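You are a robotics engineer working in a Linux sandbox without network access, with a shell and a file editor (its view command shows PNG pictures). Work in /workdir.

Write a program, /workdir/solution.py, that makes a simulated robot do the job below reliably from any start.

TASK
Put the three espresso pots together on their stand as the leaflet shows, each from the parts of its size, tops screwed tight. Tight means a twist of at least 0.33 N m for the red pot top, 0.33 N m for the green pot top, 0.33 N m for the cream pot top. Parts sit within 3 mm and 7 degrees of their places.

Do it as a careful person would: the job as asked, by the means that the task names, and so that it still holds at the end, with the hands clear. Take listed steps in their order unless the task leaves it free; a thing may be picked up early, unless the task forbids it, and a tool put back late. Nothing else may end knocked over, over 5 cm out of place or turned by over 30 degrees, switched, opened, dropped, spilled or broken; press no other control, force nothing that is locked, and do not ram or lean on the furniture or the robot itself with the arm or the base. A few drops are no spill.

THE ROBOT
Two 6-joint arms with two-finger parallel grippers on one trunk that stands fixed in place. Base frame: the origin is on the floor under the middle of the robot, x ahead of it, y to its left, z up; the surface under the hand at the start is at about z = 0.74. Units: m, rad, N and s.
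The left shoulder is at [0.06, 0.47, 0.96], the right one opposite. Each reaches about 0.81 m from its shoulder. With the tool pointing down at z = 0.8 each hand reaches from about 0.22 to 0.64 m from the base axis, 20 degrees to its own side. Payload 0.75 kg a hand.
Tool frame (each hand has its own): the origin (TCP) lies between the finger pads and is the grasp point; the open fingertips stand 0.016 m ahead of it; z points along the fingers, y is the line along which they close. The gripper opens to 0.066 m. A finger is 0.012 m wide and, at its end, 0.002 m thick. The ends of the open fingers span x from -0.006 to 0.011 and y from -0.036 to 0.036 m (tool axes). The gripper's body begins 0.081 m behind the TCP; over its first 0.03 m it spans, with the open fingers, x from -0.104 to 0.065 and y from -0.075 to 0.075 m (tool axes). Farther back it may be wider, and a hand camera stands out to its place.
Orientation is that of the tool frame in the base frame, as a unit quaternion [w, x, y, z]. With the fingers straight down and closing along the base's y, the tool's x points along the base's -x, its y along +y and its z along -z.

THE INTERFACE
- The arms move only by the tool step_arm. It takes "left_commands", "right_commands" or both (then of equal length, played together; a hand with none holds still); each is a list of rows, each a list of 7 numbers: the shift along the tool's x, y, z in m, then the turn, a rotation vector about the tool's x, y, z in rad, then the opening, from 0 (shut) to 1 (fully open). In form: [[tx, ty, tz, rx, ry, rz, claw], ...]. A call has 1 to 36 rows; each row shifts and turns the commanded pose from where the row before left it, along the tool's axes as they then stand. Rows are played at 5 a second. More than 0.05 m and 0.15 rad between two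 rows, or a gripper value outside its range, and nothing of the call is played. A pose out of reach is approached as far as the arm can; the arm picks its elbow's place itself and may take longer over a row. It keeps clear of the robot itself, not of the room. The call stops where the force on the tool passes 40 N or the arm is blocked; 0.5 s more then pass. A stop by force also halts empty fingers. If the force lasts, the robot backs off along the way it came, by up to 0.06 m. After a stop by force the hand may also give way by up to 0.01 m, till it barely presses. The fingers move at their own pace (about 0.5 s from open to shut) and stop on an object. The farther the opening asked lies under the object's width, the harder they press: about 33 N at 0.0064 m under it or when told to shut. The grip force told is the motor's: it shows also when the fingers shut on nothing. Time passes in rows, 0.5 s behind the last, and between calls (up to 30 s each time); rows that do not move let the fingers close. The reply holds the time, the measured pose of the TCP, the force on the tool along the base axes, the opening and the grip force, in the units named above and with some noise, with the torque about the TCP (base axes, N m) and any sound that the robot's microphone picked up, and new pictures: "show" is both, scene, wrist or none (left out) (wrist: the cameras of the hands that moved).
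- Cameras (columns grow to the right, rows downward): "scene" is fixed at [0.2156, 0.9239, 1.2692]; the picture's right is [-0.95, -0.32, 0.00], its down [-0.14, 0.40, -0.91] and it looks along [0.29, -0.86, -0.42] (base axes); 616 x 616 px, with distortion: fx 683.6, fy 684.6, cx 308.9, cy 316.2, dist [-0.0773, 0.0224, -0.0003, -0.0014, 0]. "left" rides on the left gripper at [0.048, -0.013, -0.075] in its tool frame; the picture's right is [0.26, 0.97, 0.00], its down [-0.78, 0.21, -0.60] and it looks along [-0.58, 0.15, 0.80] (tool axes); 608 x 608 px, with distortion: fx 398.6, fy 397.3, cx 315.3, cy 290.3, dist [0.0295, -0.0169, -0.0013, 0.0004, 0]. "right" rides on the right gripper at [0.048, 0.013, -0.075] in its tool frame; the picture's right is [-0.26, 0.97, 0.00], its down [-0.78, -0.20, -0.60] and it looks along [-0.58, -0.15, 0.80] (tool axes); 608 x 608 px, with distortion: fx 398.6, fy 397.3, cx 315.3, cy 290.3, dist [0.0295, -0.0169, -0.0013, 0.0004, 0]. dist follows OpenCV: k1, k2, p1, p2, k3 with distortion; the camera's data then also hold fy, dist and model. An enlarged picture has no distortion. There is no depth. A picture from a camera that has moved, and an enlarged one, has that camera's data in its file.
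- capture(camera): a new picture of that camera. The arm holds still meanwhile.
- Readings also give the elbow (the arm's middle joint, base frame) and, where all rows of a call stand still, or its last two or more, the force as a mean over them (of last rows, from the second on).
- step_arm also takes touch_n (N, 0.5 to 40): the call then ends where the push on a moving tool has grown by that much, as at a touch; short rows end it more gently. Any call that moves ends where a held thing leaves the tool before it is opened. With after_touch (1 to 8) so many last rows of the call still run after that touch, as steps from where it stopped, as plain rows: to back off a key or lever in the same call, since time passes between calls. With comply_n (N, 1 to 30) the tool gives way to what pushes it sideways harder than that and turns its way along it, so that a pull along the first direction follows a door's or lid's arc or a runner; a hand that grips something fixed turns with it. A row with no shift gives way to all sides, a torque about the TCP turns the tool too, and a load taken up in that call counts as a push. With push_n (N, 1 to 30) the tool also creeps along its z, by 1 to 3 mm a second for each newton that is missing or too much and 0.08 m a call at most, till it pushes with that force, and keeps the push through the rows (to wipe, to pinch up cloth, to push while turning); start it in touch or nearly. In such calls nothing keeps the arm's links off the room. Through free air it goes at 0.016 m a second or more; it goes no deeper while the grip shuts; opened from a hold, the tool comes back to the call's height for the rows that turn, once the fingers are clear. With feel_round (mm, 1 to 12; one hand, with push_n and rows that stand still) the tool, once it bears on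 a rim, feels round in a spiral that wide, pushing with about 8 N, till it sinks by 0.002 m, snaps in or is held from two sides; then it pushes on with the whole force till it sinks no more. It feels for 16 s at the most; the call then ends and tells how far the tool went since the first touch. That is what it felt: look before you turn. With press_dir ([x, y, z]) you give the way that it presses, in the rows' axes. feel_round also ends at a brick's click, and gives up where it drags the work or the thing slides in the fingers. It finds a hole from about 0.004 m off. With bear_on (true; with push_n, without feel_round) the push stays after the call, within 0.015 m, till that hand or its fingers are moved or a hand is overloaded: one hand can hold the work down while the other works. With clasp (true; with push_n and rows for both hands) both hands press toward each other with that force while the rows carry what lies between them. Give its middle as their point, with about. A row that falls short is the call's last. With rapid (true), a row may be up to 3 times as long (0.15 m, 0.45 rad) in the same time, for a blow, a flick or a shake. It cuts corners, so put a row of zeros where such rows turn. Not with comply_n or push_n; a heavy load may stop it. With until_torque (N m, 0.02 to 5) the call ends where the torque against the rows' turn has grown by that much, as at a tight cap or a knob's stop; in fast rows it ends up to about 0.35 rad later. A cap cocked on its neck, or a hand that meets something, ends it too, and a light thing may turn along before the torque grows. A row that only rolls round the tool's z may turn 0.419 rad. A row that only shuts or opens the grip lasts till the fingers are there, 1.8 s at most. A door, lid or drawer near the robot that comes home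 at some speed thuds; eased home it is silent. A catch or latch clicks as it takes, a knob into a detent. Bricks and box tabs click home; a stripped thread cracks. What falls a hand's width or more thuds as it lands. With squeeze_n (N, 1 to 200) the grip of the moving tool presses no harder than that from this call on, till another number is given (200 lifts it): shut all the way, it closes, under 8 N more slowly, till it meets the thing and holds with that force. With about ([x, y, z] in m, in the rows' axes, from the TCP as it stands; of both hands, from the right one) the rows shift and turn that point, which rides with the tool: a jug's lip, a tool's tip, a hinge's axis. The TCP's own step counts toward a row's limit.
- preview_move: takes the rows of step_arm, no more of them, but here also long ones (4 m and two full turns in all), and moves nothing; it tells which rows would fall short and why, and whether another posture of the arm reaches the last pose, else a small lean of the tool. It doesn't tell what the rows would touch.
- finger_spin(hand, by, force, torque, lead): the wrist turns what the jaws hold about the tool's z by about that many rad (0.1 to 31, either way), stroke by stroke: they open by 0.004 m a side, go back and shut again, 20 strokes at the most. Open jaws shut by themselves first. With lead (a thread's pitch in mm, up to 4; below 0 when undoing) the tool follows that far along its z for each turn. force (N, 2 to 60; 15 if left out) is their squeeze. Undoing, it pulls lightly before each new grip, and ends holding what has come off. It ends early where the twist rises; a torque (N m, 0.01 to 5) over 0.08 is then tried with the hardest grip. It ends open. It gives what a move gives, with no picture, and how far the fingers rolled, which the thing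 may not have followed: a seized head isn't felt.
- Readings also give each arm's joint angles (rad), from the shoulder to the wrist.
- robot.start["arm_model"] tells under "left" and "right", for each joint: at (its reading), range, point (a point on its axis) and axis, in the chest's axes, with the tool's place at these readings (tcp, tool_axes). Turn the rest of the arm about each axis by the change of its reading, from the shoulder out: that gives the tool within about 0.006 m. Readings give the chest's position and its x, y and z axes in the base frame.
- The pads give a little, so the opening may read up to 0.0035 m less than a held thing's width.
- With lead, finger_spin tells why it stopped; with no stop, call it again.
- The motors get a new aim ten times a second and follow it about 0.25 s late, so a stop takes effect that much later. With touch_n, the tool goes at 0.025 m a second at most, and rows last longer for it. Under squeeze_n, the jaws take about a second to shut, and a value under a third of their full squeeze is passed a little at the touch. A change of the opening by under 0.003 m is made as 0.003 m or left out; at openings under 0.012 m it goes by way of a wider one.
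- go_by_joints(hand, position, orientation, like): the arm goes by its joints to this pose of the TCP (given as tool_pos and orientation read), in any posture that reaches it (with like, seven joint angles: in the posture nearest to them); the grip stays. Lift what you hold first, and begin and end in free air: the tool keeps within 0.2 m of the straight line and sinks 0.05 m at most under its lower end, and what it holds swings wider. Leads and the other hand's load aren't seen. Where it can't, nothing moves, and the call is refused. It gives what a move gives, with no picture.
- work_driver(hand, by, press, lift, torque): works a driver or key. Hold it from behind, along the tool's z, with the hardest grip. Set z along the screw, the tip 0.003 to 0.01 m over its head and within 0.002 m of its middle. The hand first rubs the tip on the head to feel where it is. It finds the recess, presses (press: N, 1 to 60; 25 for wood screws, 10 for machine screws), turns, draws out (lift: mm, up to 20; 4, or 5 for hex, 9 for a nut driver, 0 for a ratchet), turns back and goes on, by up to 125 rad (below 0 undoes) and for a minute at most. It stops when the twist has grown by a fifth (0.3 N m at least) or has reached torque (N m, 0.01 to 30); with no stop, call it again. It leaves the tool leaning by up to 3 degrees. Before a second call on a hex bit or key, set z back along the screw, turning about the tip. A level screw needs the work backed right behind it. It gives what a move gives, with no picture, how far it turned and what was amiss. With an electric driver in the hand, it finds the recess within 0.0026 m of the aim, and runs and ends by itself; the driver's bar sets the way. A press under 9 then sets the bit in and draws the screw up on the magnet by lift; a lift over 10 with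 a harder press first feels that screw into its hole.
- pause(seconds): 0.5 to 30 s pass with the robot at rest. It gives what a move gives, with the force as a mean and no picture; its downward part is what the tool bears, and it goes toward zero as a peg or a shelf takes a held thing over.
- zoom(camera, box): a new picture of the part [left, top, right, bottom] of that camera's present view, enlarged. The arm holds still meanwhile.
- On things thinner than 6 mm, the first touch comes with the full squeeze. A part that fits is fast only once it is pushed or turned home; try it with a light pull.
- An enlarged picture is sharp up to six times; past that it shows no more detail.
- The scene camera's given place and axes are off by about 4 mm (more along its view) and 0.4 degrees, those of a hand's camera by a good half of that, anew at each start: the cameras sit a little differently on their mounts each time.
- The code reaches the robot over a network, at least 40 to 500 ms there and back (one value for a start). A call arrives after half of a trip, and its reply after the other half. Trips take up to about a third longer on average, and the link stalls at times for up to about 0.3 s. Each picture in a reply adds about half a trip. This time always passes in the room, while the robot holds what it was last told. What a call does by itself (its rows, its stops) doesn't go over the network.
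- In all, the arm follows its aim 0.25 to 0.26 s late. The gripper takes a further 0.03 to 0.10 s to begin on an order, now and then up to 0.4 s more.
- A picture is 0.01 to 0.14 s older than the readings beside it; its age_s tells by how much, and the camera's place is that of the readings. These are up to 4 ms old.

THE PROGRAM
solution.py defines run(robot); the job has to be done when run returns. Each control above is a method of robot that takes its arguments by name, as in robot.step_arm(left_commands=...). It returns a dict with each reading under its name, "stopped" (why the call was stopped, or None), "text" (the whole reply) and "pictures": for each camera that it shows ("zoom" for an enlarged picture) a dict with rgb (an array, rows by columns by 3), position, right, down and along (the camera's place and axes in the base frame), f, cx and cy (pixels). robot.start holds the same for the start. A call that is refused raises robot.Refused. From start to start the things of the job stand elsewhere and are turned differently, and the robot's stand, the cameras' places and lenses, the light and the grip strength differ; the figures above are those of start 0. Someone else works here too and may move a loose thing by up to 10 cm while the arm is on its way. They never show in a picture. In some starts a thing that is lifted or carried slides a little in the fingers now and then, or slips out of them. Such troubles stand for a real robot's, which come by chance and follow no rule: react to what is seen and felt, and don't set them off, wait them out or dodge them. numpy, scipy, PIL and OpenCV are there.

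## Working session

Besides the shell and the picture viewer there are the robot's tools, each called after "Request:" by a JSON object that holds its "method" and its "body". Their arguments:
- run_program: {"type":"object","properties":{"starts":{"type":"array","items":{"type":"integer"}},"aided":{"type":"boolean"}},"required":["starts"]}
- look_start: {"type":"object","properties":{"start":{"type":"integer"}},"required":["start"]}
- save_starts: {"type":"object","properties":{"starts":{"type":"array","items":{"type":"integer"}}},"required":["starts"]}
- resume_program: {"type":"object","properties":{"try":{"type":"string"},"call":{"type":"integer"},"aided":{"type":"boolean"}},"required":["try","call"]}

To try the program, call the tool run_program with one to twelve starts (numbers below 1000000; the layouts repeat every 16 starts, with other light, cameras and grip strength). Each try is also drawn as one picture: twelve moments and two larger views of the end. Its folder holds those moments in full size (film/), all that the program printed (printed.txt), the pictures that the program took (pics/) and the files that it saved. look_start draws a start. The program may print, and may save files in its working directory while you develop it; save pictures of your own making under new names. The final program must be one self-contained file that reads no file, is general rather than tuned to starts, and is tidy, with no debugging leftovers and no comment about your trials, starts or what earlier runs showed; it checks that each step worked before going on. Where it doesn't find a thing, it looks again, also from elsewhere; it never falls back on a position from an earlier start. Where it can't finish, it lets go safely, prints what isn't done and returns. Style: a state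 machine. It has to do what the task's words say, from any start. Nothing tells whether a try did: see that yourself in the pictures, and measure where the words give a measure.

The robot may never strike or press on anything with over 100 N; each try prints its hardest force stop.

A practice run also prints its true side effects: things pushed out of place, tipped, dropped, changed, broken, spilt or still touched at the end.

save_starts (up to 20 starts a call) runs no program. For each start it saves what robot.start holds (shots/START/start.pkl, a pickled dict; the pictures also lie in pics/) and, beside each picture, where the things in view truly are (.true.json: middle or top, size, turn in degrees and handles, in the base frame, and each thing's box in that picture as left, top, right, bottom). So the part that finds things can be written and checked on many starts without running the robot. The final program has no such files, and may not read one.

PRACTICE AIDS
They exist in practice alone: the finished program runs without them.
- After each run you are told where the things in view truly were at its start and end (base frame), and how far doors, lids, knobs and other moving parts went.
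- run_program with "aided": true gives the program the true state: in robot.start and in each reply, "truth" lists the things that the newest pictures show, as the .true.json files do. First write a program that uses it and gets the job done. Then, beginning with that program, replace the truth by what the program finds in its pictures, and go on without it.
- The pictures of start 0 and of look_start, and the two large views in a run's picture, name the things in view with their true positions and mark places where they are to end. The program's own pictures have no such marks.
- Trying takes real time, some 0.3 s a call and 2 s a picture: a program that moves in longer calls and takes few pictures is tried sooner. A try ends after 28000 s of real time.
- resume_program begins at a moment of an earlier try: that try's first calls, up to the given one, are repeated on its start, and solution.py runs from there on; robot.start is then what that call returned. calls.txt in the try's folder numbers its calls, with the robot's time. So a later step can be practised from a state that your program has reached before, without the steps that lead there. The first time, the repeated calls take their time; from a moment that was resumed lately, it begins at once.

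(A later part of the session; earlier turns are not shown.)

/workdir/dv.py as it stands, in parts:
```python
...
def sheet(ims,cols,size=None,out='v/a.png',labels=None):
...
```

```bash
cd /workdir; cat src/30_vision.py src/40_shapes.py src/50_hand.py
```

```text
# ---------------------------------------------------------------- pictures and edge fitting

class View:
    """A picture with its camera's pose, and the part of it that the fingers cover."""

    def __init__(self, picture, pose):
        self.rgb, self.pose = picture["rgb"], pose
        self.focal = np.array([picture["f"], picture.get("fy", picture["f"])])
        self.centre = np.array([picture["cx"], picture["cy"]])
        self.distortion = np.array(picture.get("dist", np.zeros(5)), float)
        self.size = np.array(self.rgb.shape[1::-1])
        self.image, self.blurs = cv2.GaussianBlur(self.rgb.astype(np.float32), (0, 0), 0.8), {}
        self.covered = np.zeros(self.rgb.shape[:2], np.uint8)

    @property
    def eye(self):
        return self.pose[:3, 3]

    def project(self, points):
        local = (np.asarray(points) - self.eye) @ self.pose[:3, :3]
        depth = np.maximum(local[..., 2], 5 * MM)
        x, y = local[..., 0] / depth, local[..., 1] / depth
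        k1, k2, p1, p2, k3 = self.distortion
        r2 = np.minimum(x * x + y * y, 2.0)
        gain = 1 + r2 * (k1 + r2 * (k2 + r2 * k3))
        return np.stack([x * gain + 2 * p1 * x * y + p2 * (r2 + 2 * x * x),
                         y * gain + p1 * (r2 + 2 * y * y) + 2 * p2 * x * y], -1) * self.focal + self.centre

    def scale(self, point):
        """Pixels per metre at a point."""
        return self.focal[0] / max((point - self.eye) @ self.pose[:3, 2], 0.02)

    def blurred(self, width):
        level = max(0, round(np.log2(width)))
        if level not in self.blurs:
            self.blurs[level] = cv2.GaussianBlur(self.rgb, (0, 0), 0.6 * 2 ** level)
        return self.blurs[level]

    def cover(self, hulls):
        for hull in hulls:
            corners = np.clip(self.project(hull), -20000, 20000).astype(np.int32)
            cv2.fillConvexPoly(self.covered, cv2.convexHull(corners), 1)

    def shows(self, pixels):
        inside = np.all((pixels > 3) & (pixels < self.size - 4), axis=-1)
        index = np.clip(pixels, 0, self.size - 1).astype(int)
        return inside & (self.covered[index[..., 1], index[..., 0]] == 0)

    def sample(self, pixels, image=None):
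        grid = np.asarray(pixels, np.float32)
        grid = grid if grid.ndim == 3 else grid[None]
        values = cv2.remap(self.image if image is None else image, grid[..., 0], grid[..., 1], cv2.INTER_LINEAR,
                           borderMode=cv2.BORDER_REPLICATE).astype(np.float32)
        return values if np.ndim(pixels) == 3 else values[0]

    def find_edges(self, pixels, normals, signed, reach):
        """Offset along each normal to the likeliest edge within reach, and its strength."""
        steps = np.arange(-reach - 1.5, reach + 1.51, 0.5)
        line = pixels[:, None] + normals[:, None] * steps[:, None]
        side = normals[:, None, ::-1] * [1.5, -1.5]
        profile = sum(self.sample(line + k * side) for k in (-1, 0, 1)) / 3
        change = profile[:, 2:] - profile[:, :-2]
        slope = np.where(signed[:, None], change.mean(2), length(change) / np.sqrt(3))
        middle, steps = slope[:, 1:-1], steps[2:-2]
        peak = (middle >= slope[:, :-2]) & (middle > slope[:, 2:]) & (middle > 1.0)
        merit = np.where(peak, np.abs(middle) ** 0.7 * np.exp(-0.5 * (1.3 * steps / reach) ** 2), 0)
        row, best = np.arange(len(pixels)), merit.argmax(1)
        a, b, c = (slope[row, best + k] for k in range(3))
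        return steps[best] + 0.25 * (a - c) / np.minimum(a - 2 * b + c, -1e-6), np.where(merit.max(1) > 0, b, 0)


class Outline:
    """The edges of a shape that one view should show, as points with normals in the picture.

    A shape lists an edge point as nine numbers: its place, its tangent, and the direction
    of the brighter side (zero if that may be either).
    """

    def __init__(self, shape, pose, view, hiders=()):
        edges = shape.edges(apply(inverse(pose), view.eye))
        points = apply(pose, edges[:, :3])
        keep = view.shows(view.project(points))
        for hider in hiders:
            back = inverse(hider.pose)
            keep[keep] = ~hider.shape.hides(apply(back, points[keep]), apply(back, view.eye), 1 * MM)
        self.view, self.local = view, edges[keep, :3]
        self.pixels = view.project(points[keep])
        along, bright = (view.project(apply(pose, self.local + 1e-4 * edges[keep, k:k + 3])) - self.pixels
                         for k in (3, 6))
        self.normals = unit(along)[:, ::-1] * [1, -1]
        self.normals[(bright * self.normals).sum(1) < 0] *= -1
        self.signed = edges[keep, 6:].any(1)
        self.offsets, self.strengths = np.zeros((2, len(self.local)))

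    def search(self, reach):
        if len(self.local):
            self.offsets, self.strengths = self.view.find_edges(self.pixels, self.normals, self.signed, reach)
        return self

    def misses(self, pose):
        """Distances in pixels from the edges found to the shape at this pose."""
        return ((self.view.project(apply(pose, self.local)) - self.pixels) * self.normals).sum(1) - self.offsets


def slid(shape, pose, views, reach, hiders=(), axes=np.eye(3)):
    """The pose slid along the first two axes to where the views show the shape's edges best, and that merit."""
    step = max(0.5 * MM, reach / 16)
    grid = np.array(list(itertools.product(np.arange(-reach, reach + step / 2, step), repeat=2)))
    merit, count = np.zeros(len(grid)), 10
    for view in views:
        outline = Outline(shape, pose, view, hiders)
        if len(outline.local):
            points, width = apply(pose, outline.local), max(1.0, step * view.scale(pose[:3, 3]))
            slope = np.stack([view.project(points + MM * axes[:, k]) - outline.pixels for k in (X, Y)], 1) / MM
            pixels, across = outline.pixels[:, None] + grid @ slope, outline.normals[:, None] * width
            change = view.sample(pixels + across, view.blurred(width)) - view.sample(pixels - across, view.blurred(width))
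            strength = np.where(outline.signed[:, None], change.mean(2), 0.8 * length(change) / np.sqrt(3))
            merit += np.tanh(strength / 25).sum(0)
            count += len(points)
    best = np.argmax(merit * (1 - 0.1 * (length(grid) / reach) ** 2))
    return shift(*(axes[:, :2] @ grid[best])) @ pose, merit[best] / count


class Fit:
    """Pose of a shape that best matches the edges in some views, held near a prior by its spread.

    The spread gives standard deviations of a step (shift, turn) in the given axes.
    """

    def __init__(self, shape, prior, spread, views, reaches, hiders=(), start=None, axes=np.eye(3)):
        self.pose = prior if start is None else start
        stiffness = np.kron(np.eye(2), axes.T) / np.array(spread)[:, None]
        for reach in reaches:
            pixels = [max(1.5, reach * view.scale(self.pose[:3, 3])) for view in views]
            self.outlines = [Outline(shape, self.pose, v, hiders).search(p) for v, p in zip(views, pixels)]
            counts = [len(outline.local) for outline in self.outlines]
            soft = np.repeat(np.maximum(np.array(pixels) / 5, 0.5), counts)
            strengths = np.concatenate([outline.strengths for outline in self.outlines])
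            trust = np.clip(strengths / 8, 0, 1) * 0.1 / soft ** 2
            slope = np.stack([self.misses(nudged(self.pose, step)) for step in np.eye(6) * 1e-6], 1)
            slope = (slope - self.misses(self.pose)[:, None]) / 1e-6
            for width in (4, 2, 1, 1):
                misses = self.misses(self.pose)
                weights = trust / (1 + (misses / soft / width) ** 2) ** 1.5
                self.information = slope.T @ (slope * weights[:, None])
                pull = slope.T @ (weights * misses) + stiffness.T @ stiffness @ between(prior, self.pose)
                self.pose = nudged(self.pose, -np.linalg.solve(self.information + stiffness.T @ stiffness, pull))
        self.count = len(strengths)
        hits = np.clip(strengths / 5, 0, 1) * np.exp(-0.5 * (self.misses(self.pose) / (1.6 * soft)) ** 2)
        self.support = hits.sum() / (self.count + 10)

    def misses(self, pose):
        return np.concatenate([outline.misses(pose) for outline in self.outlines])


def line_edge(start, end, bright=(0, 0, 0), count=20):
    start, end = np.array(start, float), np.array(end, float)
    shares = (np.arange(count)[:, None] + 0.5) / count
    return np.hstack([start + shares * (end - start), np.tile([*unit(end - start), *bright], (count, 1))])


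def ring_edge(radius, height, outward=0, upward=0, sides=0, count=60):
    """A level circle or polygon; the brighter side lies so far outward and upward of it."""
    angle = (np.arange(count) + 0.5) * 2 * np.pi / count
    facing = angle - wrapped(angle - np.pi / sides, 2 * np.pi / sides) if sides else angle
    radius = radius * np.cos(np.pi / sides) / np.cos(angle - facing) if sides else radius
    cos, sin, one = np.cos(facing), np.sin(facing), np.ones(count)
    return np.stack([radius * np.cos(angle), radius * np.sin(angle), height * one, -sin, cos, 0 * one,
                     outward * cos, outward * sin, upward * one], 1)


# ---------------------------------------------------------------- shapes

class Fingers:
    """Both fingers at an opening, in the tool frame. Lengths of one finger are in mm from its inner face."""

    TIP = np.array([3.0, 0, 16]) * MM
    BLADE = [(-1.8, 0, 16), (7.8, 0, 16), (7.8, 2.2, 16), (-1.8, 2.2, 16),
             (-19, 4.7, -32), (-19, 23, -32), (22, 4.7, -32), (18, 23, -32)]
    KNUCKLE = [(x, y, z) for y in (4.7, 25) for x, z in ((-19, -32), (24, -32), (33, -42), (33, -56), (20, -70), (-27, -58))]

    def __init__(self, opening):
        self.opening = opening

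    def both(self, points):
        points = np.array(points) * MM + [0, self.opening / 2, 0]
        return points, points * [1, -1, 1]

    def hulls(self, margin=0.7 * MM):
        return [hull + margin * np.sign(hull - hull.mean(0)) for hull in self.both(self.BLADE) + self.both(self.KNUCKLE)]

    def edges(self, eye):
        corners = self.both([(4.7, 0, 16), (-0.7, 0, 16), (-2.6, 0.2, 13.7), (-18.3, 4.56, -30),
                             (8.42, 2.95, 14), (13.25, 13.42, -10)])
        return np.vstack([edge for side, c in zip((1, -1), corners) for edge in (
            line_edge(c[0], c[1], (0, -side, 1), 10), line_edge(c[2], c[3], (-1, -side, 0), 30),
            line_edge(c[4], c[5], (0, side, 1), 30))])


class Stand:
    """The board with its three ring seats; the origin lies under its middle."""

    HALF = np.array([125, 108.5]) * MM
    DECK, RING_TOP, RING_WALL, BEVEL = 12 * MM, 18 * MM, 4.5 * MM, 0.75 * MM
    SEATS = np.array([(-72.0, -55.25), (68.27, -53.25), (0.17, 55.13)]) * MM
    OUTER = np.array([37.6, 41.6, 45.6]) * MM

    def edges(self, eye):
        found = []
        for seat, outer in zip(self.SEATS, self.OUTER):
            for radius, facing in ((outer, 1), (outer - self.RING_WALL, -1)):
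                for height, upward in ((self.RING_TOP - self.BEVEL, 1), (self.DECK + self.BEVEL, -1)):
                    ring = ring_edge(radius, height, upward=upward)
                    outward = unit(ring[:, :2])
                    ring[:, :2] += seat
                    found.append(ring[facing * (outward * unit(eye - ring[:, :3])[:, :2]).sum(1) > 0.15])
        corners = np.array([(1, 1), (-1, 1), (-1, -1), (1, -1)]) * (self.HALF - 0.6 * MM)
        for a, b in zip(corners, np.roll(corners, -1, 0)):
            outward = unit(a + b)
            if outward @ (eye[:2] - a) < 0:
                found.append(line_edge([*a, self.DECK], [*b, self.DECK], [*outward, 0], 40))
        return np.vstack(found)


class Lathe:
    """A part that is round or ten-sided about its z axis, with the origin under its middle.

    All is given in mm. slices: (height, inner radius, outer radius) from bottom to top;
    faceted: the heights between which it is ten-sided; rims: (radius, height, outward, upward)
    as for ring_edge; flanks: (radius, height, radius, height, outward) of walls seen in outline.
    """

    def __init__(self, slices, rims, flanks=(), faceted=(0, 0)):
        self.slices, self.faceted = np.array(slices) * MM, np.array(faceted) * MM
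        self.rims, self.flanks = rims, flanks
        self.height, self.radius = self.slices[-1, 0], self.slices[:, 2].max()
        self.levels = np.unique(np.r_[self.slices[:, 0], np.arange(0, self.height, 4 * MM)])
        self.rings = np.vstack([ring_edge(r * MM, z * MM, outward, upward, 10 * (faceted[0] < z < faceted[1]))
                                for r, z, outward, upward in rims])

    def walls(self, heights):
        return (np.interp(heights, self.slices[:, 0], self.slices[:, k]) for k in (1, 2))

    def hides(self, points, eye, margin):
        """Which points have this part between them and the eye."""
        rise = (eye[2] - points[:, 2:]) + 1e-9
        share = (self.levels - points[:, 2:]) / rise
        x, y = (points[:, k:k + 1] + share * (eye[k] - points[:, k:k + 1]) for k in (X, Y))
        facet = np.cos(wrapped(np.arctan2(y, x) - np.pi / 10, np.pi / 5)) / np.cos(np.pi / 10)
        radius = np.hypot(x, y) * np.where((self.levels > self.faceted[0]) & (self.levels < self.faceted[1]), facet, 1)
        inner, outer = self.walls(self.levels)
        passed = (share < 1) & (share * np.abs(rise) > 0.3 * MM)
        outside, within = passed & (radius > outer + margin), passed & (radius < inner - margin)
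        return (passed & ~outside & ~within).any(1) | (outside.any(1) & within.any(1))

    def edges(self, eye):
        found = [self.rings]
        bearing, distance = np.arctan2(eye[1], eye[0]), np.hypot(eye[0], eye[1])
        for r0, z0, r1, z1, outward in self.flanks:
            cosine = (r0 * MM + (eye[2] - z0 * MM) * (r1 - r0) / (z1 - z0)) / (distance + 1e-9)
            for angle in bearing + np.arccos(cosine) * np.array([1, -1]) if abs(cosine) < 1 else ():
                out = np.array([np.cos(angle), np.sin(angle), 0])
                found.append(line_edge((r0 * out + [0, 0, z0]) * MM, (r1 * out + [0, 0, z1]) * MM, outward * out, 6))
        found = np.vstack(found)
        return found[~self.hides(found[:, :3], eye, 0)]


def boiler_shape(size):
    neck, base, top = 22.65 + 4 * size, 32 + 4 * size, 50 + 8 * size
    return Lathe([(0, 0, base), (2.5, 0, base), (top - 14.1, neck - 4.4, neck + 1.5), (top - 14, neck - 4.4, neck + 2.4),
                  (top - 10.6, neck - 4.4, neck + 2.4), (top - 10.5, neck - 4.4, neck), (top, neck - 4.4, neck)],
                 [(neck - 4.4, top, 1, 0), (neck, top, 0, 0), (neck + 2.4, top - 10.6, 0, 0), (base, 2.5, 0, 0)],
                 faceted=(-1, top - 14.05))


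def basket_shape(size):
    flange, cup, top = 22 + 4 * size, 17 + 4 * size, 46 + 8 * size
    floor, neck = top - 17 - 2 * size, top - 29 - 3 * size
    return Lathe([(0, 0, 4.5), (neck, 0, 4.5), (floor, 0, cup), (floor + 0.1, cup - 1.2, cup), (top - 4.6, cup - 1.2, cup),
                  (top - 4.5, cup - 1.2, flange), (top - 3.5, cup - 1.2, flange), (top - 3.4, cup - 1.2, cup), (top, cup - 1.2, cup)],
                 [(cup - 1.2, top, 1, 0), (flange, top - 3.5, 0, 0), (cup, floor, 0, 0)],
                 [(4.5, 0, 4.5, neck, 0), (4.5, neck, cup, floor, 0), (cup, floor, cup, top - 5, 0)])


def gasket_shape(size):
    outer = 22.5 + 4 * size
    return Lathe([(0, outer - 4.5, outer), (3.5, outer - 4.5, outer)], [(outer, 3.5, -1, 0), (outer - 4.5, 3.5, 1, 0)])


def disc_shape(size):
    outer = 22.5 + 4 * size
    return Lathe([(0, 0, outer - 7.5), (2.9, 0, outer - 7.5), (3, 0, outer), (4, 0, outer)], [(outer - 0.15, 4, 0, 0)])


def top_shape(size):
    rim, collar, top = 31 + 4 * size, 26 + 4 * size, 62 + 8 * size
    return Lathe([(0, 0, collar), (14, 0, collar), (17, 0, collar - 2), (17.1, collar - 4, collar - 2), (top, rim - 2.1, rim)],
                 [(rim, top, 0, 0), (rim - 2.1, top, 1, 0), (collar, 0.5, 0, 0)], faceted=(16, top + 1))


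def lid_shape(size):
    rim = 31 + 4 * size
    return Lathe([(0, 0, rim - 4.5), (4.9, 0, rim - 4.5), (5, 0, rim), (8.3, 0, rim), (17, 0, 5.5), (31, 0, 7.6), (33, 0, 4)],
                 [(rim, 8.3, 0, 0), (7.6, 31, 1, 0)], [(5.5, 18, 7.6, 31, 1)], faceted=(4.95, 15))


# ---------------------------------------------------------------- an arm with its camera

class Hand(Arm):
    """An arm that looks with its camera."""

    def __init__(self, robot, side):
        super().__init__(robot, side)
        self.lens = robot.start["pictures"][side]
        self.sightings = []

    def look(self, at=None, radius=None):
        """A new view; enlarged to this radius round a point, if one is given."""
        camera = self.pose() @ self.mount
        if at is None:
            picture = self.robot.capture(camera=self.side)["pictures"][self.side]
        else:
            whole = View(self.lens, camera)
            half = int(np.clip(radius * whole.scale(at), 60, whole.size.min() // 2))
            column, row = np.clip(whole.project(at), half, whole.size - half).astype(int).tolist()
            box = [column - half, row - half, column + half, row + half]
            picture = self.robot.zoom(camera=self.side, box=box)["pictures"]["zoom"]
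        return self.view_of(picture)

    def view_of(self, picture):
        view = View(picture, self.pose() @ self.mount)
        view.hand, view.joints = self, self.q.copy()
        view.cover([apply(self.pose(), hull) for hull in Fingers(self.opening).hulls()])
        return view

    def find_mount(self, picture):
        """Corrects the camera's place on the gripper by where it sees the fingers. True if it saw them well."""
        fingers, view = Fingers(self.opening), View(picture, self.mount)
        start = slid(fingers, np.eye(4), [view], 12 * MM)[0]
        fit = Fit(fingers, np.eye(4), [4 * MM] * 3 + [0.003] * 3, [view],
                  np.array([5, 4, 3, 2, 1, 0.6]) * MM, start=start)
        if fit.support > 0.6:
            self.mount = inverse(fit.pose) @ self.mount
        return fit.support > 0.6

    def facing(self, target, distance, orientation):
        """The tool pose in this orientation that has the target between the fingertips in the picture."""
        eye = self.mount[:3, 3]
        pose = orientation.copy()
        pose[:3, 3] = target - orientation[:3, :3] @ (eye + distance * unit(Fingers.TIP + [6 * MM, 0, 0] - eye))
        return pose

    def heading_to(self, point):
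        return np.arctan2(point[1] - self.shoulder[1], point[0] - self.shoulder[0])


class Calibration:
    """The errors of both arms, and the stand's place, from sightings of the stand."""

    OFFSETS = [12, 12, 12, 40, 40, 40]
    FLEX = [10] * 6
    BASE = [10, 5, 2, 3, 3, 1]
    MOUNT = [0.5, 0.3, 0.4, 1.5, 2, 1]
    SPREAD = np.array([OFFSETS, FLEX, BASE, MOUNT]) * 1e-3
    USUAL_FLEX = np.array([0, -5, -8, -6, 4, 0]) * 1e-3

    def __init__(self, hands, stand):
        self.hands, self.stand, self.first = hands, stand, stand
        self.mounts = [hand.mount for hand in hands]
        self.values = np.zeros(3 + 24 * len(hands))

    def add(self, view, fit):
        """Notes where the stand was relative to the camera, and how sure that is."""
        axes = np.kron(np.eye(2), view.pose[:3, :3])
        doubt = np.linalg.inv(fit.information + np.eye(6)) + np.diag([0.4 * MM] * 3 + [0.0015] * 3) ** 2
        weight = np.linalg.cholesky(np.linalg.inv(axes.T @ doubt @ axes)).T
        view.hand.sightings.append((view.joints, inverse(view.pose) @ fit.pose, weight))

    def adopt(self, values):
        self.values = values
        self.stand = nudged(self.first, np.array([values[0], values[1], 0, 0, 0, values[2] * 4]) * 0.03)
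        for hand, mount, own in zip(self.hands, self.mounts, values[3:].reshape(-1, 4, 6) * self.SPREAD):
            hand.offsets, hand.flex = own[0], own[1] + self.USUAL_FLEX
            hand.base = nudged(shift(*hand.shoulder), own[2]) @ shift(*-hand.shoulder)
            hand.mount = nudged(np.eye(4), own[3]) @ mount

    def misses(self, values):
        self.adopt(values)
        found = [values]
        for hand in self.hands:
            if hand.sightings:
                joints, seen, weights = map(np.array, zip(*hand.sightings))
                expected = inverse(hand.pose(joints) @ hand.mount) @ self.stand
                twist = Rotation.from_matrix(seen[:, :3, :3] @ np.swapaxes(expected[:, :3, :3], 1, 2)).as_rotvec()
                found.append((weights @ np.c_[seen[:, :3, 3] - expected[:, :3, 3], twist][..., None]).ravel())
        return np.concatenate(found)

    def solve(self):
        values = self.values
        for width in (100, 5, 3, 3):
            misses = self.misses(values)
            slope = np.stack([self.misses(values + step) - misses for step in np.eye(len(values)) * 1e-5], 1) / 1e-5
            weights = np.where(np.arange(len(misses)) < len(values), 1, 1 / (1 + (misses / width) ** 2))
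            values = values - np.linalg.solve(slope.T @ (slope * weights[:, None]), slope.T @ (weights * misses))
        self.adopt(values)
```

```bash
cd /workdir; cat dev.py expl.py exp.py dv.py build.sh
```

```text
import json as _json, pickle as _pickle, time as _time
np.set_printoptions(precision=4, suppress=True, linewidth=200)
class Rec:
    """dev wrapper: logs calls and saves pictures under the call number"""
    def __init__(s, robot, n=0):
        s.robot=robot; s.n=n; s.start=robot.start; s.Refused=robot.Refused; s.log=open('log.jsonl','w'); s.truth={}
        s.note(robot.start)
    def note(s,r):
        for t in r.get('truth',[]) or []: s.truth[t['name']]=dict(t,n=s.n)
    def __getattr__(s,name):
        def call(**kw):
            s.n+=1
            r=getattr(s.robot,name)(**kw); s.note(r)
            d={k:v for k,v in r.items() if k not in('pictures','text','chest axes','chest position')}
            d.update(n=s.n,call=name,kw={k:(len(v) if 'commands' in k else v) for k,v in kw.items()})
            if name not in('step_arm','capture','zoom','pause','go_by_joints') or r.get('stopped') or len(kw)>1: d['text']=r.get('text')
            s.log.write(_json.dumps(d,default=str)+'\n'); s.log.flush()
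            return r
        return call
def dump(name,obj): _pickle.dump(obj,open(name+'.pkl','wb'))
def savepic(robot,pic,name,**extra):
    d=dict(pic,**extra); d['rgb']=cv2.imencode('.png',pic['rgb'][...,::-1],[cv2.IMWRITE_PNG_COMPRESSION,1])[1].tobytes()
    dump('p%04d_%s'%(robot.n,name),d)
import sys as _sys, copy as _copy
_send=Arm.send
def _logged(self,aims,**o):
    q0=self.q.copy()
    try: return _send(self,aims,**o)
    finally:
        with open('lag.jsonl','a') as f: f.write(_json.dumps([self.robot.n,self.side,len(aims),q0.tolist(),self.q.tolist(),self.aim.tolist(),self.goal.tolist(),self.rising.tolist(),self.opening])+'\n')
Arm.send=_logged
_view_of=Hand.view_of
def _saved(self,p):
    v=_view_of(self,p); v.n=self.robot.n
    savepic(self.robot,p,self.side,side=self.side,q=self.q,opening=self.opening,pose=v.pose,tool=self.pose()); return v
Hand.view_of=_saved
class _P(_pickle.Pickler):
    def persistent_id(s,o):
        if isinstance(o,Rec): return 'robot'
        if isinstance(o,type) and globals().get(o.__name__) is o and o.__module__==__name__: return 'cls:'+o.__name__
        if callable(o) and getattr(o,'__module__',None)==__name__ and globals().get(getattr(o,'__name__','')) is o: return 'cls:'+o.__name__
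def checkpoint(robot,state,name=''):
    _P(open('ck%04d%s.pkl'%(robot.n,name),'wb')).dump((robot.n,robot.truth,state))
def restore(robot,path):
    class U(_pickle.Unpickler):
        def persistent_load(s,i): return robot if i=='robot' else globals()[i[4:]]
    robot.n,robot.truth,state=U(open('/workdir/runs/'+path,'rb')).load(); return state
def mm(v): return np.round(np.asarray(v)*1e3,1).tolist()
def scenezoom(robot,at,r,name='scene'):
    p=robot.scene; v=View(p,camera_pose(p)); half=int(np.clip(r*v.scale(np.array(at)),51,300)); c,w=np.clip(v.project(np.array(at)),half,v.size-half).astype(int).tolist()
    Z_=robot.zoom(camera='scene',box=[c-half,w-half,c+half,w+half])['pictures']['zoom']
    cv2.imwrite('z%04d_%s.png'%(robot.n,name),Z_['rgb'][...,::-1])
SHAPES=dict(boiler=boiler_shape,basket=basket_shape,gasket=gasket_shape,disc=disc_shape,top=top_shape,lid=lid_shape)
SZ={'small':0,'medium':1,'large':2,'red':0,'green':1,'cream':2}
class Part:
    def __init__(s,kind,size,pose): s.kind,s.size,s.pose,s.shape=kind,size,pose,SHAPES[kind](size)
class X_:
    def __init__(s,robot):
        s.robot=robot; T=dict(robot.truth); s.scene=robot.start['pictures']['scene']
        s.hands=hands=[Hand(robot,x) for x in('left','right')]
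        st=T['pot stand']; stand=shift(*st['centre'][:2],TABLE)@turn(Z,st['yaw']*DEG)
        for h in hands:
            h.synchronise(); s.park(h); h.find_mount(robot.capture(camera=h.side)['pictures'][h.side])
        cal=Calibration(hands,stand)
        for h in hands:
            az=h.heading_to(stand[:3,3])
            for k,(dist,lean,roll,side) in enumerate([(.33,0,0,0),(.25,.1,-1.,0),(.22,.4,-2.2,0),(.22,.35,0,.3),(.22,.35,0,-.3),(.25,.1,1.,0),(.22,.4,2.2,0)]):
                for extra in np.arange(0,.9,.05):
                    P=h.facing(cal.stand[:3,3],dist,tool_down(az,lean+extra)@turn(X,side)@turn(Z,roll))
                    if h.margin(h.joints(P))>.08:break
                else: continue
                P[2,3]=max(P[2,3],.87)
                if h.margin(h.joints(P))<0: continue
                s.go(h,P); v=h.look()
                f=Fit(Stand(),slid(Stand(),cal.stand,[v],.03)[0],[.02]*3+[.06]*3,[v],np.array([10,7,5,3,2,1.5])*MM)
                if f.support>.45: cal.add(v,f);cal.solve()
                else: print('bad stand view',f.support)
            s.park(h)
        s.stand=cal.stand; G=cal.stand@inverse(stand); s.parts={}
        for n,t in T.items():
            if n!='pot stand':
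                s.parts[n.split()[-1],SZ[n.split()[0]]]=Part(n.split()[-1],SZ[n.split()[0]],G@shift(*t['centre'][:2],t['foot_top_z'][0])@turn(Z,t['yaw']*DEG+.314))
    def go(s,h,P,rest=1): h.follow(np.linspace(h.goal,h.joints(P),20),rest=rest)
    def park(s,h): s.go(h,shift(.3,-h.mirror*.47,1.03)@tool_down(0),0)
    def seat(s,k): return s.stand@shift(*Stand.SEATS[k],Stand.DECK)
    def grasp(s,pose,height,heading,lean): return shift(*apply(pose,[0,0,height]))@tool_down(heading,lean)@shift(*-Fingers.TIP)
    def measure(s,h,part,reach=.012,spread=(.005,.005,.0007,.003,.003,.3),hiders=(),pose=None):
        pose=part.pose if pose is None else pose
        v=h.look(apply(pose,[0,0,part.shape.height*.7]),part.shape.radius+.02)
        P=max((slid(part.shape,pose@turn(Z,a),[v],reach,hiders) for a in((0,.157,.314,.471) if part.kind in('boiler','top','lid') else(0,))),key=lambda f:f[1])[0]
        return Fit(part.shape,P,spread,[v],np.array([1.5,1,.6,.5])*MM,hiders)
    def held(s,h,part,v,spread=(.002,.0005,.002,.01,.05,.05)):
        T=h.pose();P=T@part.grip
        f=Fit(part.shape,P,spread,[v],np.array([3,2,1,.6,.5])*MM,axes=T[:3,:3])
        print('  held',v.n,'sup %.2f'%f.support,mm(between(part.grip,inverse(T)@f.pose)),'tilt %.1f'%(tilt_of(f.pose)/DEG),'open',mm(h.opening))
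        part.grip=inverse(T)@f.pose
    def pick(s,h,part,height,width,lean,squeeze,heading=None):
        heading=h.heading_to(part.pose[:3,3]) if heading is None else heading
        h.claw=min(1,(width+.014)/FULL_OPENING)
        G=s.grasp(part.pose,height,heading,lean); over=part.shape.height-height
        s.go(h,shift(z=.92-G[2,3])@G,0); h.glide(shift(z=over+.03)@G,rest=1)
        f=s.measure(h,part); print(part.kind,part.size,'call',s.robot.n,'sup %.2f'%f.support,mm(between(part.pose,f.pose))); part.pose=f.pose
        G=s.grasp(part.pose,height,heading,lean)
        h.glide(shift(z=over+.005)@G,speed=.4); h.settle(shift(z=over+.005)@G,Fingers.TIP,across=.001,along=.002)
        h.glide(G,speed=.15); h.settle(G,Fingers.TIP,across=.001,along=.0008)
        e=between(G,h.pose())
        h.grip(0,rest=0,squeeze_n=squeeze)
        part.grip=inverse(h.pose())@part.pose; c=apply(part.grip,[0,0,height]); part.grip=shift(y=-c[1])@part.grip
        print('  at',mm(e),'after',mm(between(G,h.pose())[:3]),'open',mm(h.opening),h.reply[h.side+'_grasp_force'])
        h.glide(shift(z=.02)@G,speed=.3); h.glide(shift(z=.93-G[2,3])@G)
    def tool_for(s,h,part,target,heading):
        P=shift(*target[:3,3])@inverse(part.grip); d=wrapped(heading-np.arctan2(-P[0,1],P[1,1]))
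        return shift(*target[:3,3])@turn(Z,d)@inverse(part.grip)
    def plan(s,h,a,b):
        def best(p,lean):
            az=h.heading_to(p)
            for d in(0,.3,-.3,.6,-.6,.9,-.9,1.2,-1.2):
                if all(h.margin(h.joints(shift(*p)@shift(z=dz)@tool_down(az+d,lean)))>.08 for dz in(0,.04,.93-p[2])): return az+d
        for lean in np.arange(0,1,.05):
            x,y=best(a,lean),best(b,lean)
            if x is not None and y is not None: print('lean %.2f'%lean); return lean,x,y
    def transfer(s,h,b,height,width,squeeze,target,below,entry,end,hover=.02):
        seat=s.seat(b.size)@shift(z=target) if below is None else shift(*apply(below.pose,[0,0,target]))
        lean,a0,az=s.plan(h,apply(b.pose,[0,0,height]),apply(seat,[0,0,height]))
        s.pick(h,b,height+.003*np.sin(lean),width,lean,squeeze,a0)
        G=s.tool_for(h,b,seat,az)
        s.go(h,shift(z=.93-G[2,3])@G,0); h.glide(shift(z=entry+hover)@G,speed=.5,rest=1)
        v=h.look() if below is None else h.look(apply(seat,[0,0,entry+hover/2]),.06)
        s.held(h,b,v,(.002,.0005,.002,.01,.15,.05)); b.pose=h.pose()@b.grip
        if below is None:
            f=Fit(Stand(),s.stand,[.003,.003,.001,.002,.002,.01],[v],np.array([3,2,1,.8])*MM,[p for p in s.parts.values() if p.kind=='boiler'])
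            new=f.pose@shift(*Stand.SEATS[b.size],Stand.DECK)
        else:
            f=Fit(below.shape,slid(below.shape,below.pose,[v],.004,[b])[0],[.003,.003,.0005,.002,.002,.05],[v],np.array([1.5,1,.6,.5])*MM,[b]); new=shift(*apply(f.pose,[0,0,target]))
        print('  target',f.count,'%.2f'%f.support,mm(between(seat,new)[:3])); seat=new
        G=s.tool_for(h,b,seat,az); pt=b.grip[:3,3]
        h.glide(shift(z=entry)@G,speed=.3); ok=h.settle(shift(z=entry)@G,pt,across=.0005,along=.0015)
        print('  above',ok,mm((h.pose()@b.grip)[:3,3]-seat[:3,3]))
        h.glide(shift(z=end)@G,speed=.12,free=False); print('  down',s.robot.n,mm((h.pose()@b.grip)[:3,3]-seat[:3,3]),h.reply[h.side+'_force'])
        scenezoom(s.robot,apply(seat,[0,0,height]),.05,b.kind+'_held')
        h.grip(h.opening+.008,rest=0); h.glide(shift(z=.03)@G,speed=.3,rest=1)
        scenezoom(s.robot,apply(seat,[0,0,height]),.05,b.kind+'_left')
        f=s.measure(h,b,pose=seat@turn(Z,yaw_of(inverse(seat)@G@b.grip)),spread=(.003,.003,.002,.05,.05,.3));b.pose=f.pose; print('  placed %.2f'%f.support,mm(b.pose[:3,3]-seat[:3,3]),'tilt %.1f'%(tilt_of(f.pose)/DEG))
        h.glide(shift(z=.93-G[2,3])@G)
def run(robot):
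    robot=Rec(robot); s=X_(robot); robot.scene=s.scene; checkpoint(robot,s)
    h=s.hands[0];P=s.parts
    for k in range(3):
        b=P['boiler',k]; s.transfer(h,b,b.shape.height-.008,.046+.008*k,20,0,None,.008,-.004)
    s.park(h); checkpoint(robot,s); h=s.hands[1]
    for k in range(3):
        b=P['basket',k]; s.transfer(h,b,b.shape.height-.007,.044+.008*k,6,.0085,P['boiler',k],.03,.001)
    checkpoint(robot,s)
    for k in range(3):
        b=P['gasket',k]; s.transfer(h,b,0,.045+.008*k,3,P['basket',k].shape.height-.0035,P['basket',k],.0055,-.001)
    checkpoint(robot,s)
    for k in range(3):
        b=P['disc',k]; s.transfer(h,b,.001,.045+.008*k,5,.0005,P['gasket',k],.0055,0)
    s.park(h); checkpoint(robot,s)
from lib import *
import pickle,json,glob,os,sys
from PIL import Image
np.set_printoptions(precision=3,suppress=True,linewidth=200)
def oldpic(path):
    d=json.load(open(path.replace('.png','.json'))); d['rgb']=np.array(Image.open(path).convert('RGB')); return d
def loadpic(f):
    d=pickle.load(open(f,'rb')); d['rgb']=cv2.imdecode(np.frombuffer(d['rgb'],np.uint8),1)[...,::-1].copy(); return d
def drawo(o,pose=None,im=None,k=1,col=(255,0,0)):
    v=o.view
    if im is None: im=cv2.resize(v.rgb,None,fx=k,fy=k,interpolation=cv2.INTER_CUBIC)
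    px=o.pixels if pose is None else v.project(apply(pose,o.local))
    m=o.misses(pose) if pose is not None else o.offsets
    for u,s,e in zip((px+.5)*k-.5,o.strengths,m):
        cv2.circle(im,(int(u[0]*16),int(u[1]*16)),12,(0,0,255) if (s>2 and abs(e)<1.2) else col,-1,cv2.LINE_AA,4)
    return im
def sheet(ims,cols,size=None,out='v/a.png',labels=None):
    if size: ims=[cv2.resize(i,(size,int(size*i.shape[0]/i.shape[1])),interpolation=cv2.INTER_AREA if size<i.shape[1] else cv2.INTER_CUBIC) for i in ims]
    h=max(i.shape[0] for i in ims);w=max(i.shape[1] for i in ims);R=(len(ims)+cols-1)//cols
    M=np.zeros((h*R,w*cols,3),np.uint8)
    for k,i in enumerate(ims):
        M[k//cols*h:k//cols*h+i.shape[0],k%cols*w:k%cols*w+i.shape[1]]=i
        if labels is not None:
            cv2.putText(M,str(labels[k]),(k%cols*w+3,k//cols*h+13),0,.45,(0,0,0),3);cv2.putText(M,str(labels[k]),(k%cols*w+3,k//cols*h+13),0,.45,(255,255,0))
    Image.fromarray(M).save(out)
class R0: start=pickle.load(open('/workdir/shots/0/start.pkl','rb'))
#!/bin/bash
# build.sh [extra files]: solution.py = src/* + extras
cd /workdir; cat src/*.py "$@" > solution.py; cat src/*.py > lib.py; python3 -m py_compile solution.py
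```

View /workdir/start0/pics/000_scene.png

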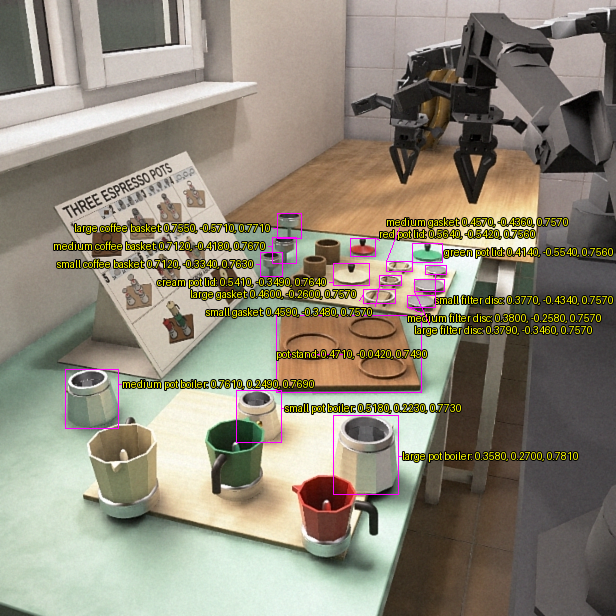

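```bash
cd /workdir; ls runs runs/009_start13 | head -100; python3 -c "
from dv import *
fs=sorted(glob.glob('runs/009_start13/z*.png'))
sheet([np.array(Image.open(f).convert('RGB')) for f in fs],5,300,labels=[f.split('/')[-1] for f in fs])
"
```

```text
runs:
002_start0
003_start0
004_start0
005_start1
005_start2
005_start3
006_start0
006_start1
007_start0
007_start2
007_start5
008_start13
009_start13

runs/009_start13:
calls.txt
ck0036.pkl
ck0111.pkl
ck0189.pkl
film
film.png
lag.jsonl
log.jsonl
p0008_left.pkl
p0010_left.pkl
p0012_left.pkl
p0014_left.pkl
p0016_left.pkl
p0018_left.pkl
p0020_left.pkl
p0023_right.pkl
p0025_right.pkl
p0027_right.pkl
p0029_right.pkl
p0031_right.pkl
p0033_right.pkl
p0035_right.pkl
p0039_left.pkl
p0053_left.pkl
p0062_left.pkl
p0066_left.pkl
p0074_left.pkl
p0087_left.pkl
p0091_left.pkl
p0100_left.pkl
p0109_left.pkl
p0114_right.pkl
p0124_right.pkl
p0134_right.pkl
p0138_right.pkl
p0146_right.pkl
p0159_right.pkl
p0163_right.pkl
p0174_right.pkl
p0188_right.pkl
p0192_right.pkl
p0205_right.pkl
p0219_right.pkl
p0223_right.pkl
pics
printed.txt
solution.py
z0058_boiler_held.png
z0061_boiler_left.png
z0083_boiler_held.png
z0086_boiler_left.png
z0105_boiler_held.png
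z0108_boiler_left.png
z0130_basket_held.png
z0133_basket_left.png
z0155_basket_held.png
z0158_basket_left.png
z0184_basket_held.png
z0187_basket_left.png
z0215_gasket_held.png
z0218_gasket_left.png
```

View /workdir/v/a.png

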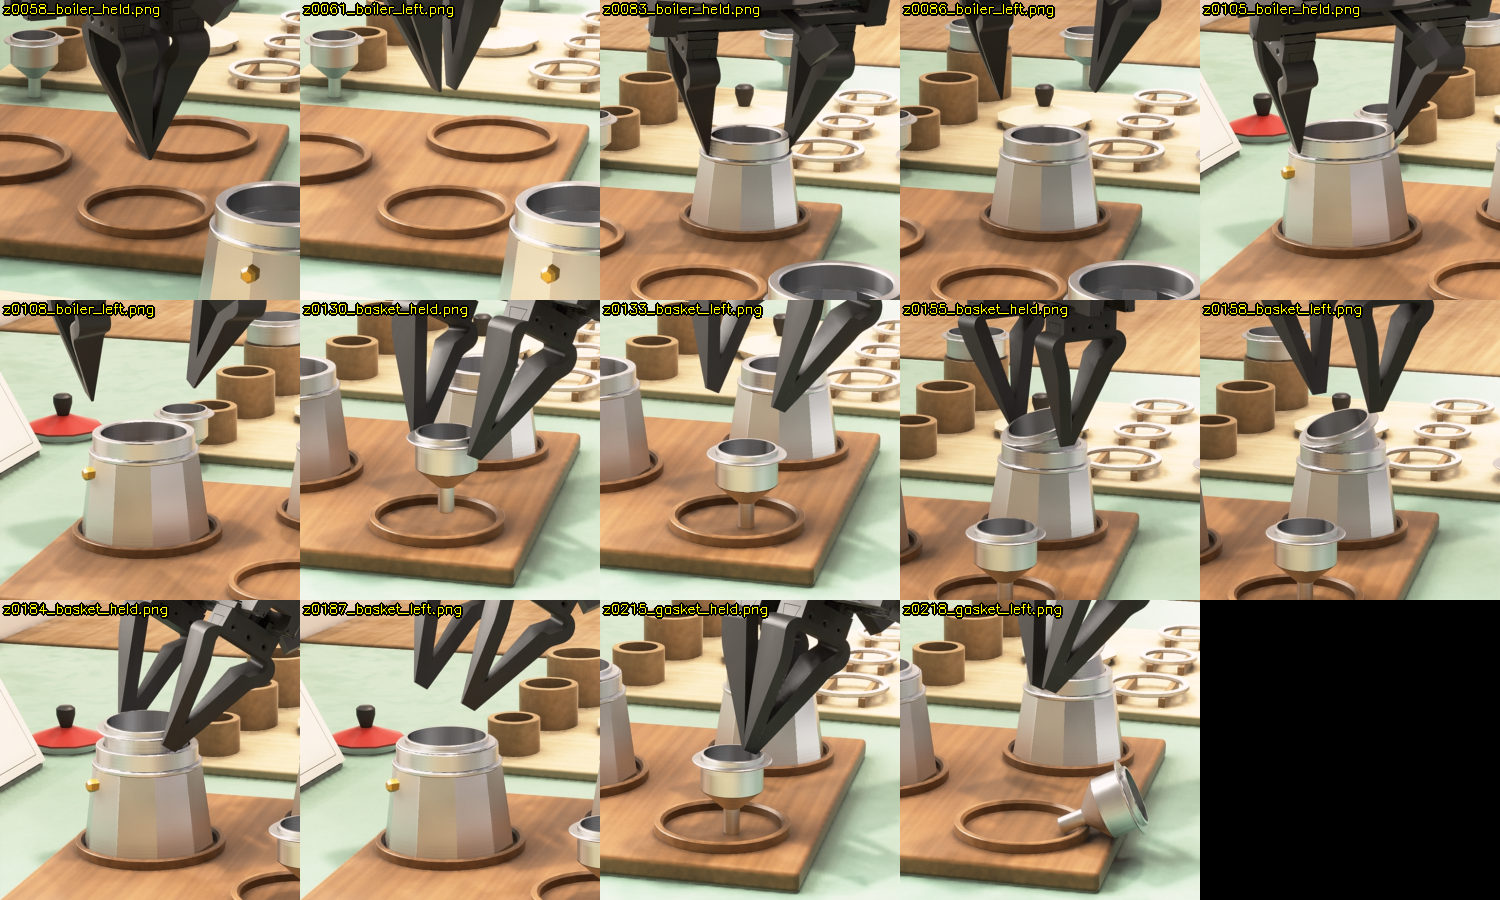

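```bash
cd /workdir; cat shp.py; ls runs/007_start0 | tr '\n' ' '; python3 -c "
from dv import *
fs=[f for f in sorted(glob.glob('runs/004_start0/pics/*.png')) if int(f.split('/')[-1][:3]) in (17,18,19) or 148<=int(f.split('/')[-1][:3])<=158]
print(fs)
sheet([np.array(Image.open(f).convert('RGB')) for f in fs][:12],4,400,labels=[f.split('/')[-1] for f in fs])
"
```

```text
from dv import *
MK={'boiler':boiler_shape,'basket':basket_shape,'gasket':gasket_shape,'disc':disc_shape,'lid':lid_shape,'top':top_shape}
SZ={'small':0,'medium':1,'large':2,'red':0,'green':1,'cream':2}
def hands_of(run):
    c=pickle.load(open(run+'/cal.pkl','rb'));H={}
    for s in('left','right'):
        h=H[s]=Hand(R0,s);h.offsets,h.flex,h.mount,h.sightings=c[s]
    return H,c['stand']
def view(H,f):
    p=loadpic(f);h=H[p['side']];h.q=p['q'];h.opening=p['opening'];return h.view_of(p)
def recal(run):
    H,stand=hands_of(run);T=pickle.load(open(run+'/truth.pkl','rb'));st=T['pot stand']
    cal=Calibration(list(H.values()),shift(*st['centre'][:2],TABLE)@turn(Z,st['yaw']*DEG))
    cal.solve();G=cal.first@inverse(cal.stand)
    for h in H.values():h.base=G@h.base
    return H,T
if __name__=='__main__':
  D=[]
  for run in sorted(glob.glob('runs/007*')):
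    H,T=recal(run)
    for n,t in T.items():
        fs=sorted(glob.glob(run+'/p*'+n.replace(' ','_')+'.pkl'))
        if len(fs)<2 or t['tilt']>3 or n=='pot stand':continue
        D.append((n,t,[view(H,f) for f in fs]))
  ims=[]
  for kind in sys.argv[1:]:
    A=[];b=[]
    for n,t,V in D:
        if not n.endswith(kind):continue
        sh=MK[kind](SZ[n.split()[0]]);P=shift(*t['centre'][:2],t['foot_top_z'][0])@turn(Z,t['yaw']*DEG)
        F=[Fit(sh,max((slid(sh,P@turn(Z,a),[v],.012) for a in(0,.157,.314,.471)),key=lambda f:f[1])[0],[.005,.005,.001,.002,.002,.3],[v],np.array([1.5,1,.6,.5])*MM) for v in V]
        print(n,[(f.count,round(float(f.support),2),(between(P,f.pose)[:3]*1e3).round(1).tolist(),round(float(wrapped(between(P,f.pose)[5],np.pi/5)),2)) for f in F])
        for f in F:
            o=Outline(sh,f.pose,f.outlines[0].view).search(7);ims.append(drawo(o))
            rr=np.hypot(*o.local[:,:2].T);cols=[]
            for r,z,_,_ in sh.rims:
                m=(np.abs(o.local[:,2]-z*MM)<1e-6)&(rr>r*MM*.95)&(rr<r*MM+1e-6)
                loc=o.local.copy();e0=o.misses(f.pose)
                for d in(unit(loc*[1,1,0]),np.array([0,0,1.])):
                    o.local=loc+d*1e-5;cols.append((o.misses(f.pose)-e0)*100*m)
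                o.local=loc
            A.append(np.array(cols).T[o.strengths>3]);b.append(e0[o.strengths>3])
    A=np.vstack(A);b=np.concatenate(b)
    r=least_squares(lambda x:np.r_[A@x+b,x*.5],np.zeros(A.shape[1]),loss='cauchy',f_scale=.7)
    print(kind,'dr,dz per rim',r.x.reshape(-1,2).round(2).tolist(),np.median(np.abs(r.fun)))
  sheet([ims[int(i)] for i in np.linspace(0,len(ims)-1,9)],3,500)
cal.pkl calls.txt film film.png log.jsonl p0005_park.pkl p0007_stand.pkl p0009_stand.pkl p0011_stand.pkl p0013_stand.pkl p0015_stand.pkl p0017_stand.pkl p0020_stand.pkl p0022_stand.pkl p0024_park.pkl p0026_stand.pkl p0028_stand.pkl p0030_stand.pkl p0032_stand.pkl p0034_stand.pkl p0036_stand.pkl p0039_stand.pkl p0041_stand.pkl p0044_survey.pkl p0046_survey.pkl p0048_survey.pkl p0050_survey.pkl p0052_survey.pkl p0054_survey.pkl p0057_small_pot_boiler.pkl p0061_small_pot_boiler.pkl p0065_large_pot_boiler.pkl p0069_large_pot_boiler.pkl p0073_survey.pkl p0075_survey.pkl p0077_survey.pkl p0079_survey.pkl p0081_survey.pkl p0083_survey.pkl p0086_small_coffee_basket.pkl p0090_small_filter_disc.pkl p0094_small_filter_disc.pkl p0098_red_pot_lid.pkl p0102_red_pot_lid.pkl p0106_medium_gasket.pkl p0110_medium_gasket.pkl p0114_green_pot_lid.pkl p0118_green_pot_lid.pkl p0122_large_filter_disc.pkl p0126_large_filter_disc.pkl p0130_cream_pot_lid.pkl p0134_cream_pot_lid.pkl pics printed.txt solution.py truth.pkl ['runs/004_start0/pics/017_zoom.png', 'runs/004_start0/pics/018_zoom.png', 'runs/004_start0/pics/019_zoom.png', 'runs/004_start0/pics/148_left.png', 'runs/004_start0/pics/149_zoom.png', 'runs/004_start0/pics/153_left.png', 'runs/004_start0/pics/154_zoom.png', 'runs/004_start0/pics/157_left.png', 'runs/004_start0/pics/158_zoom.png']
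```

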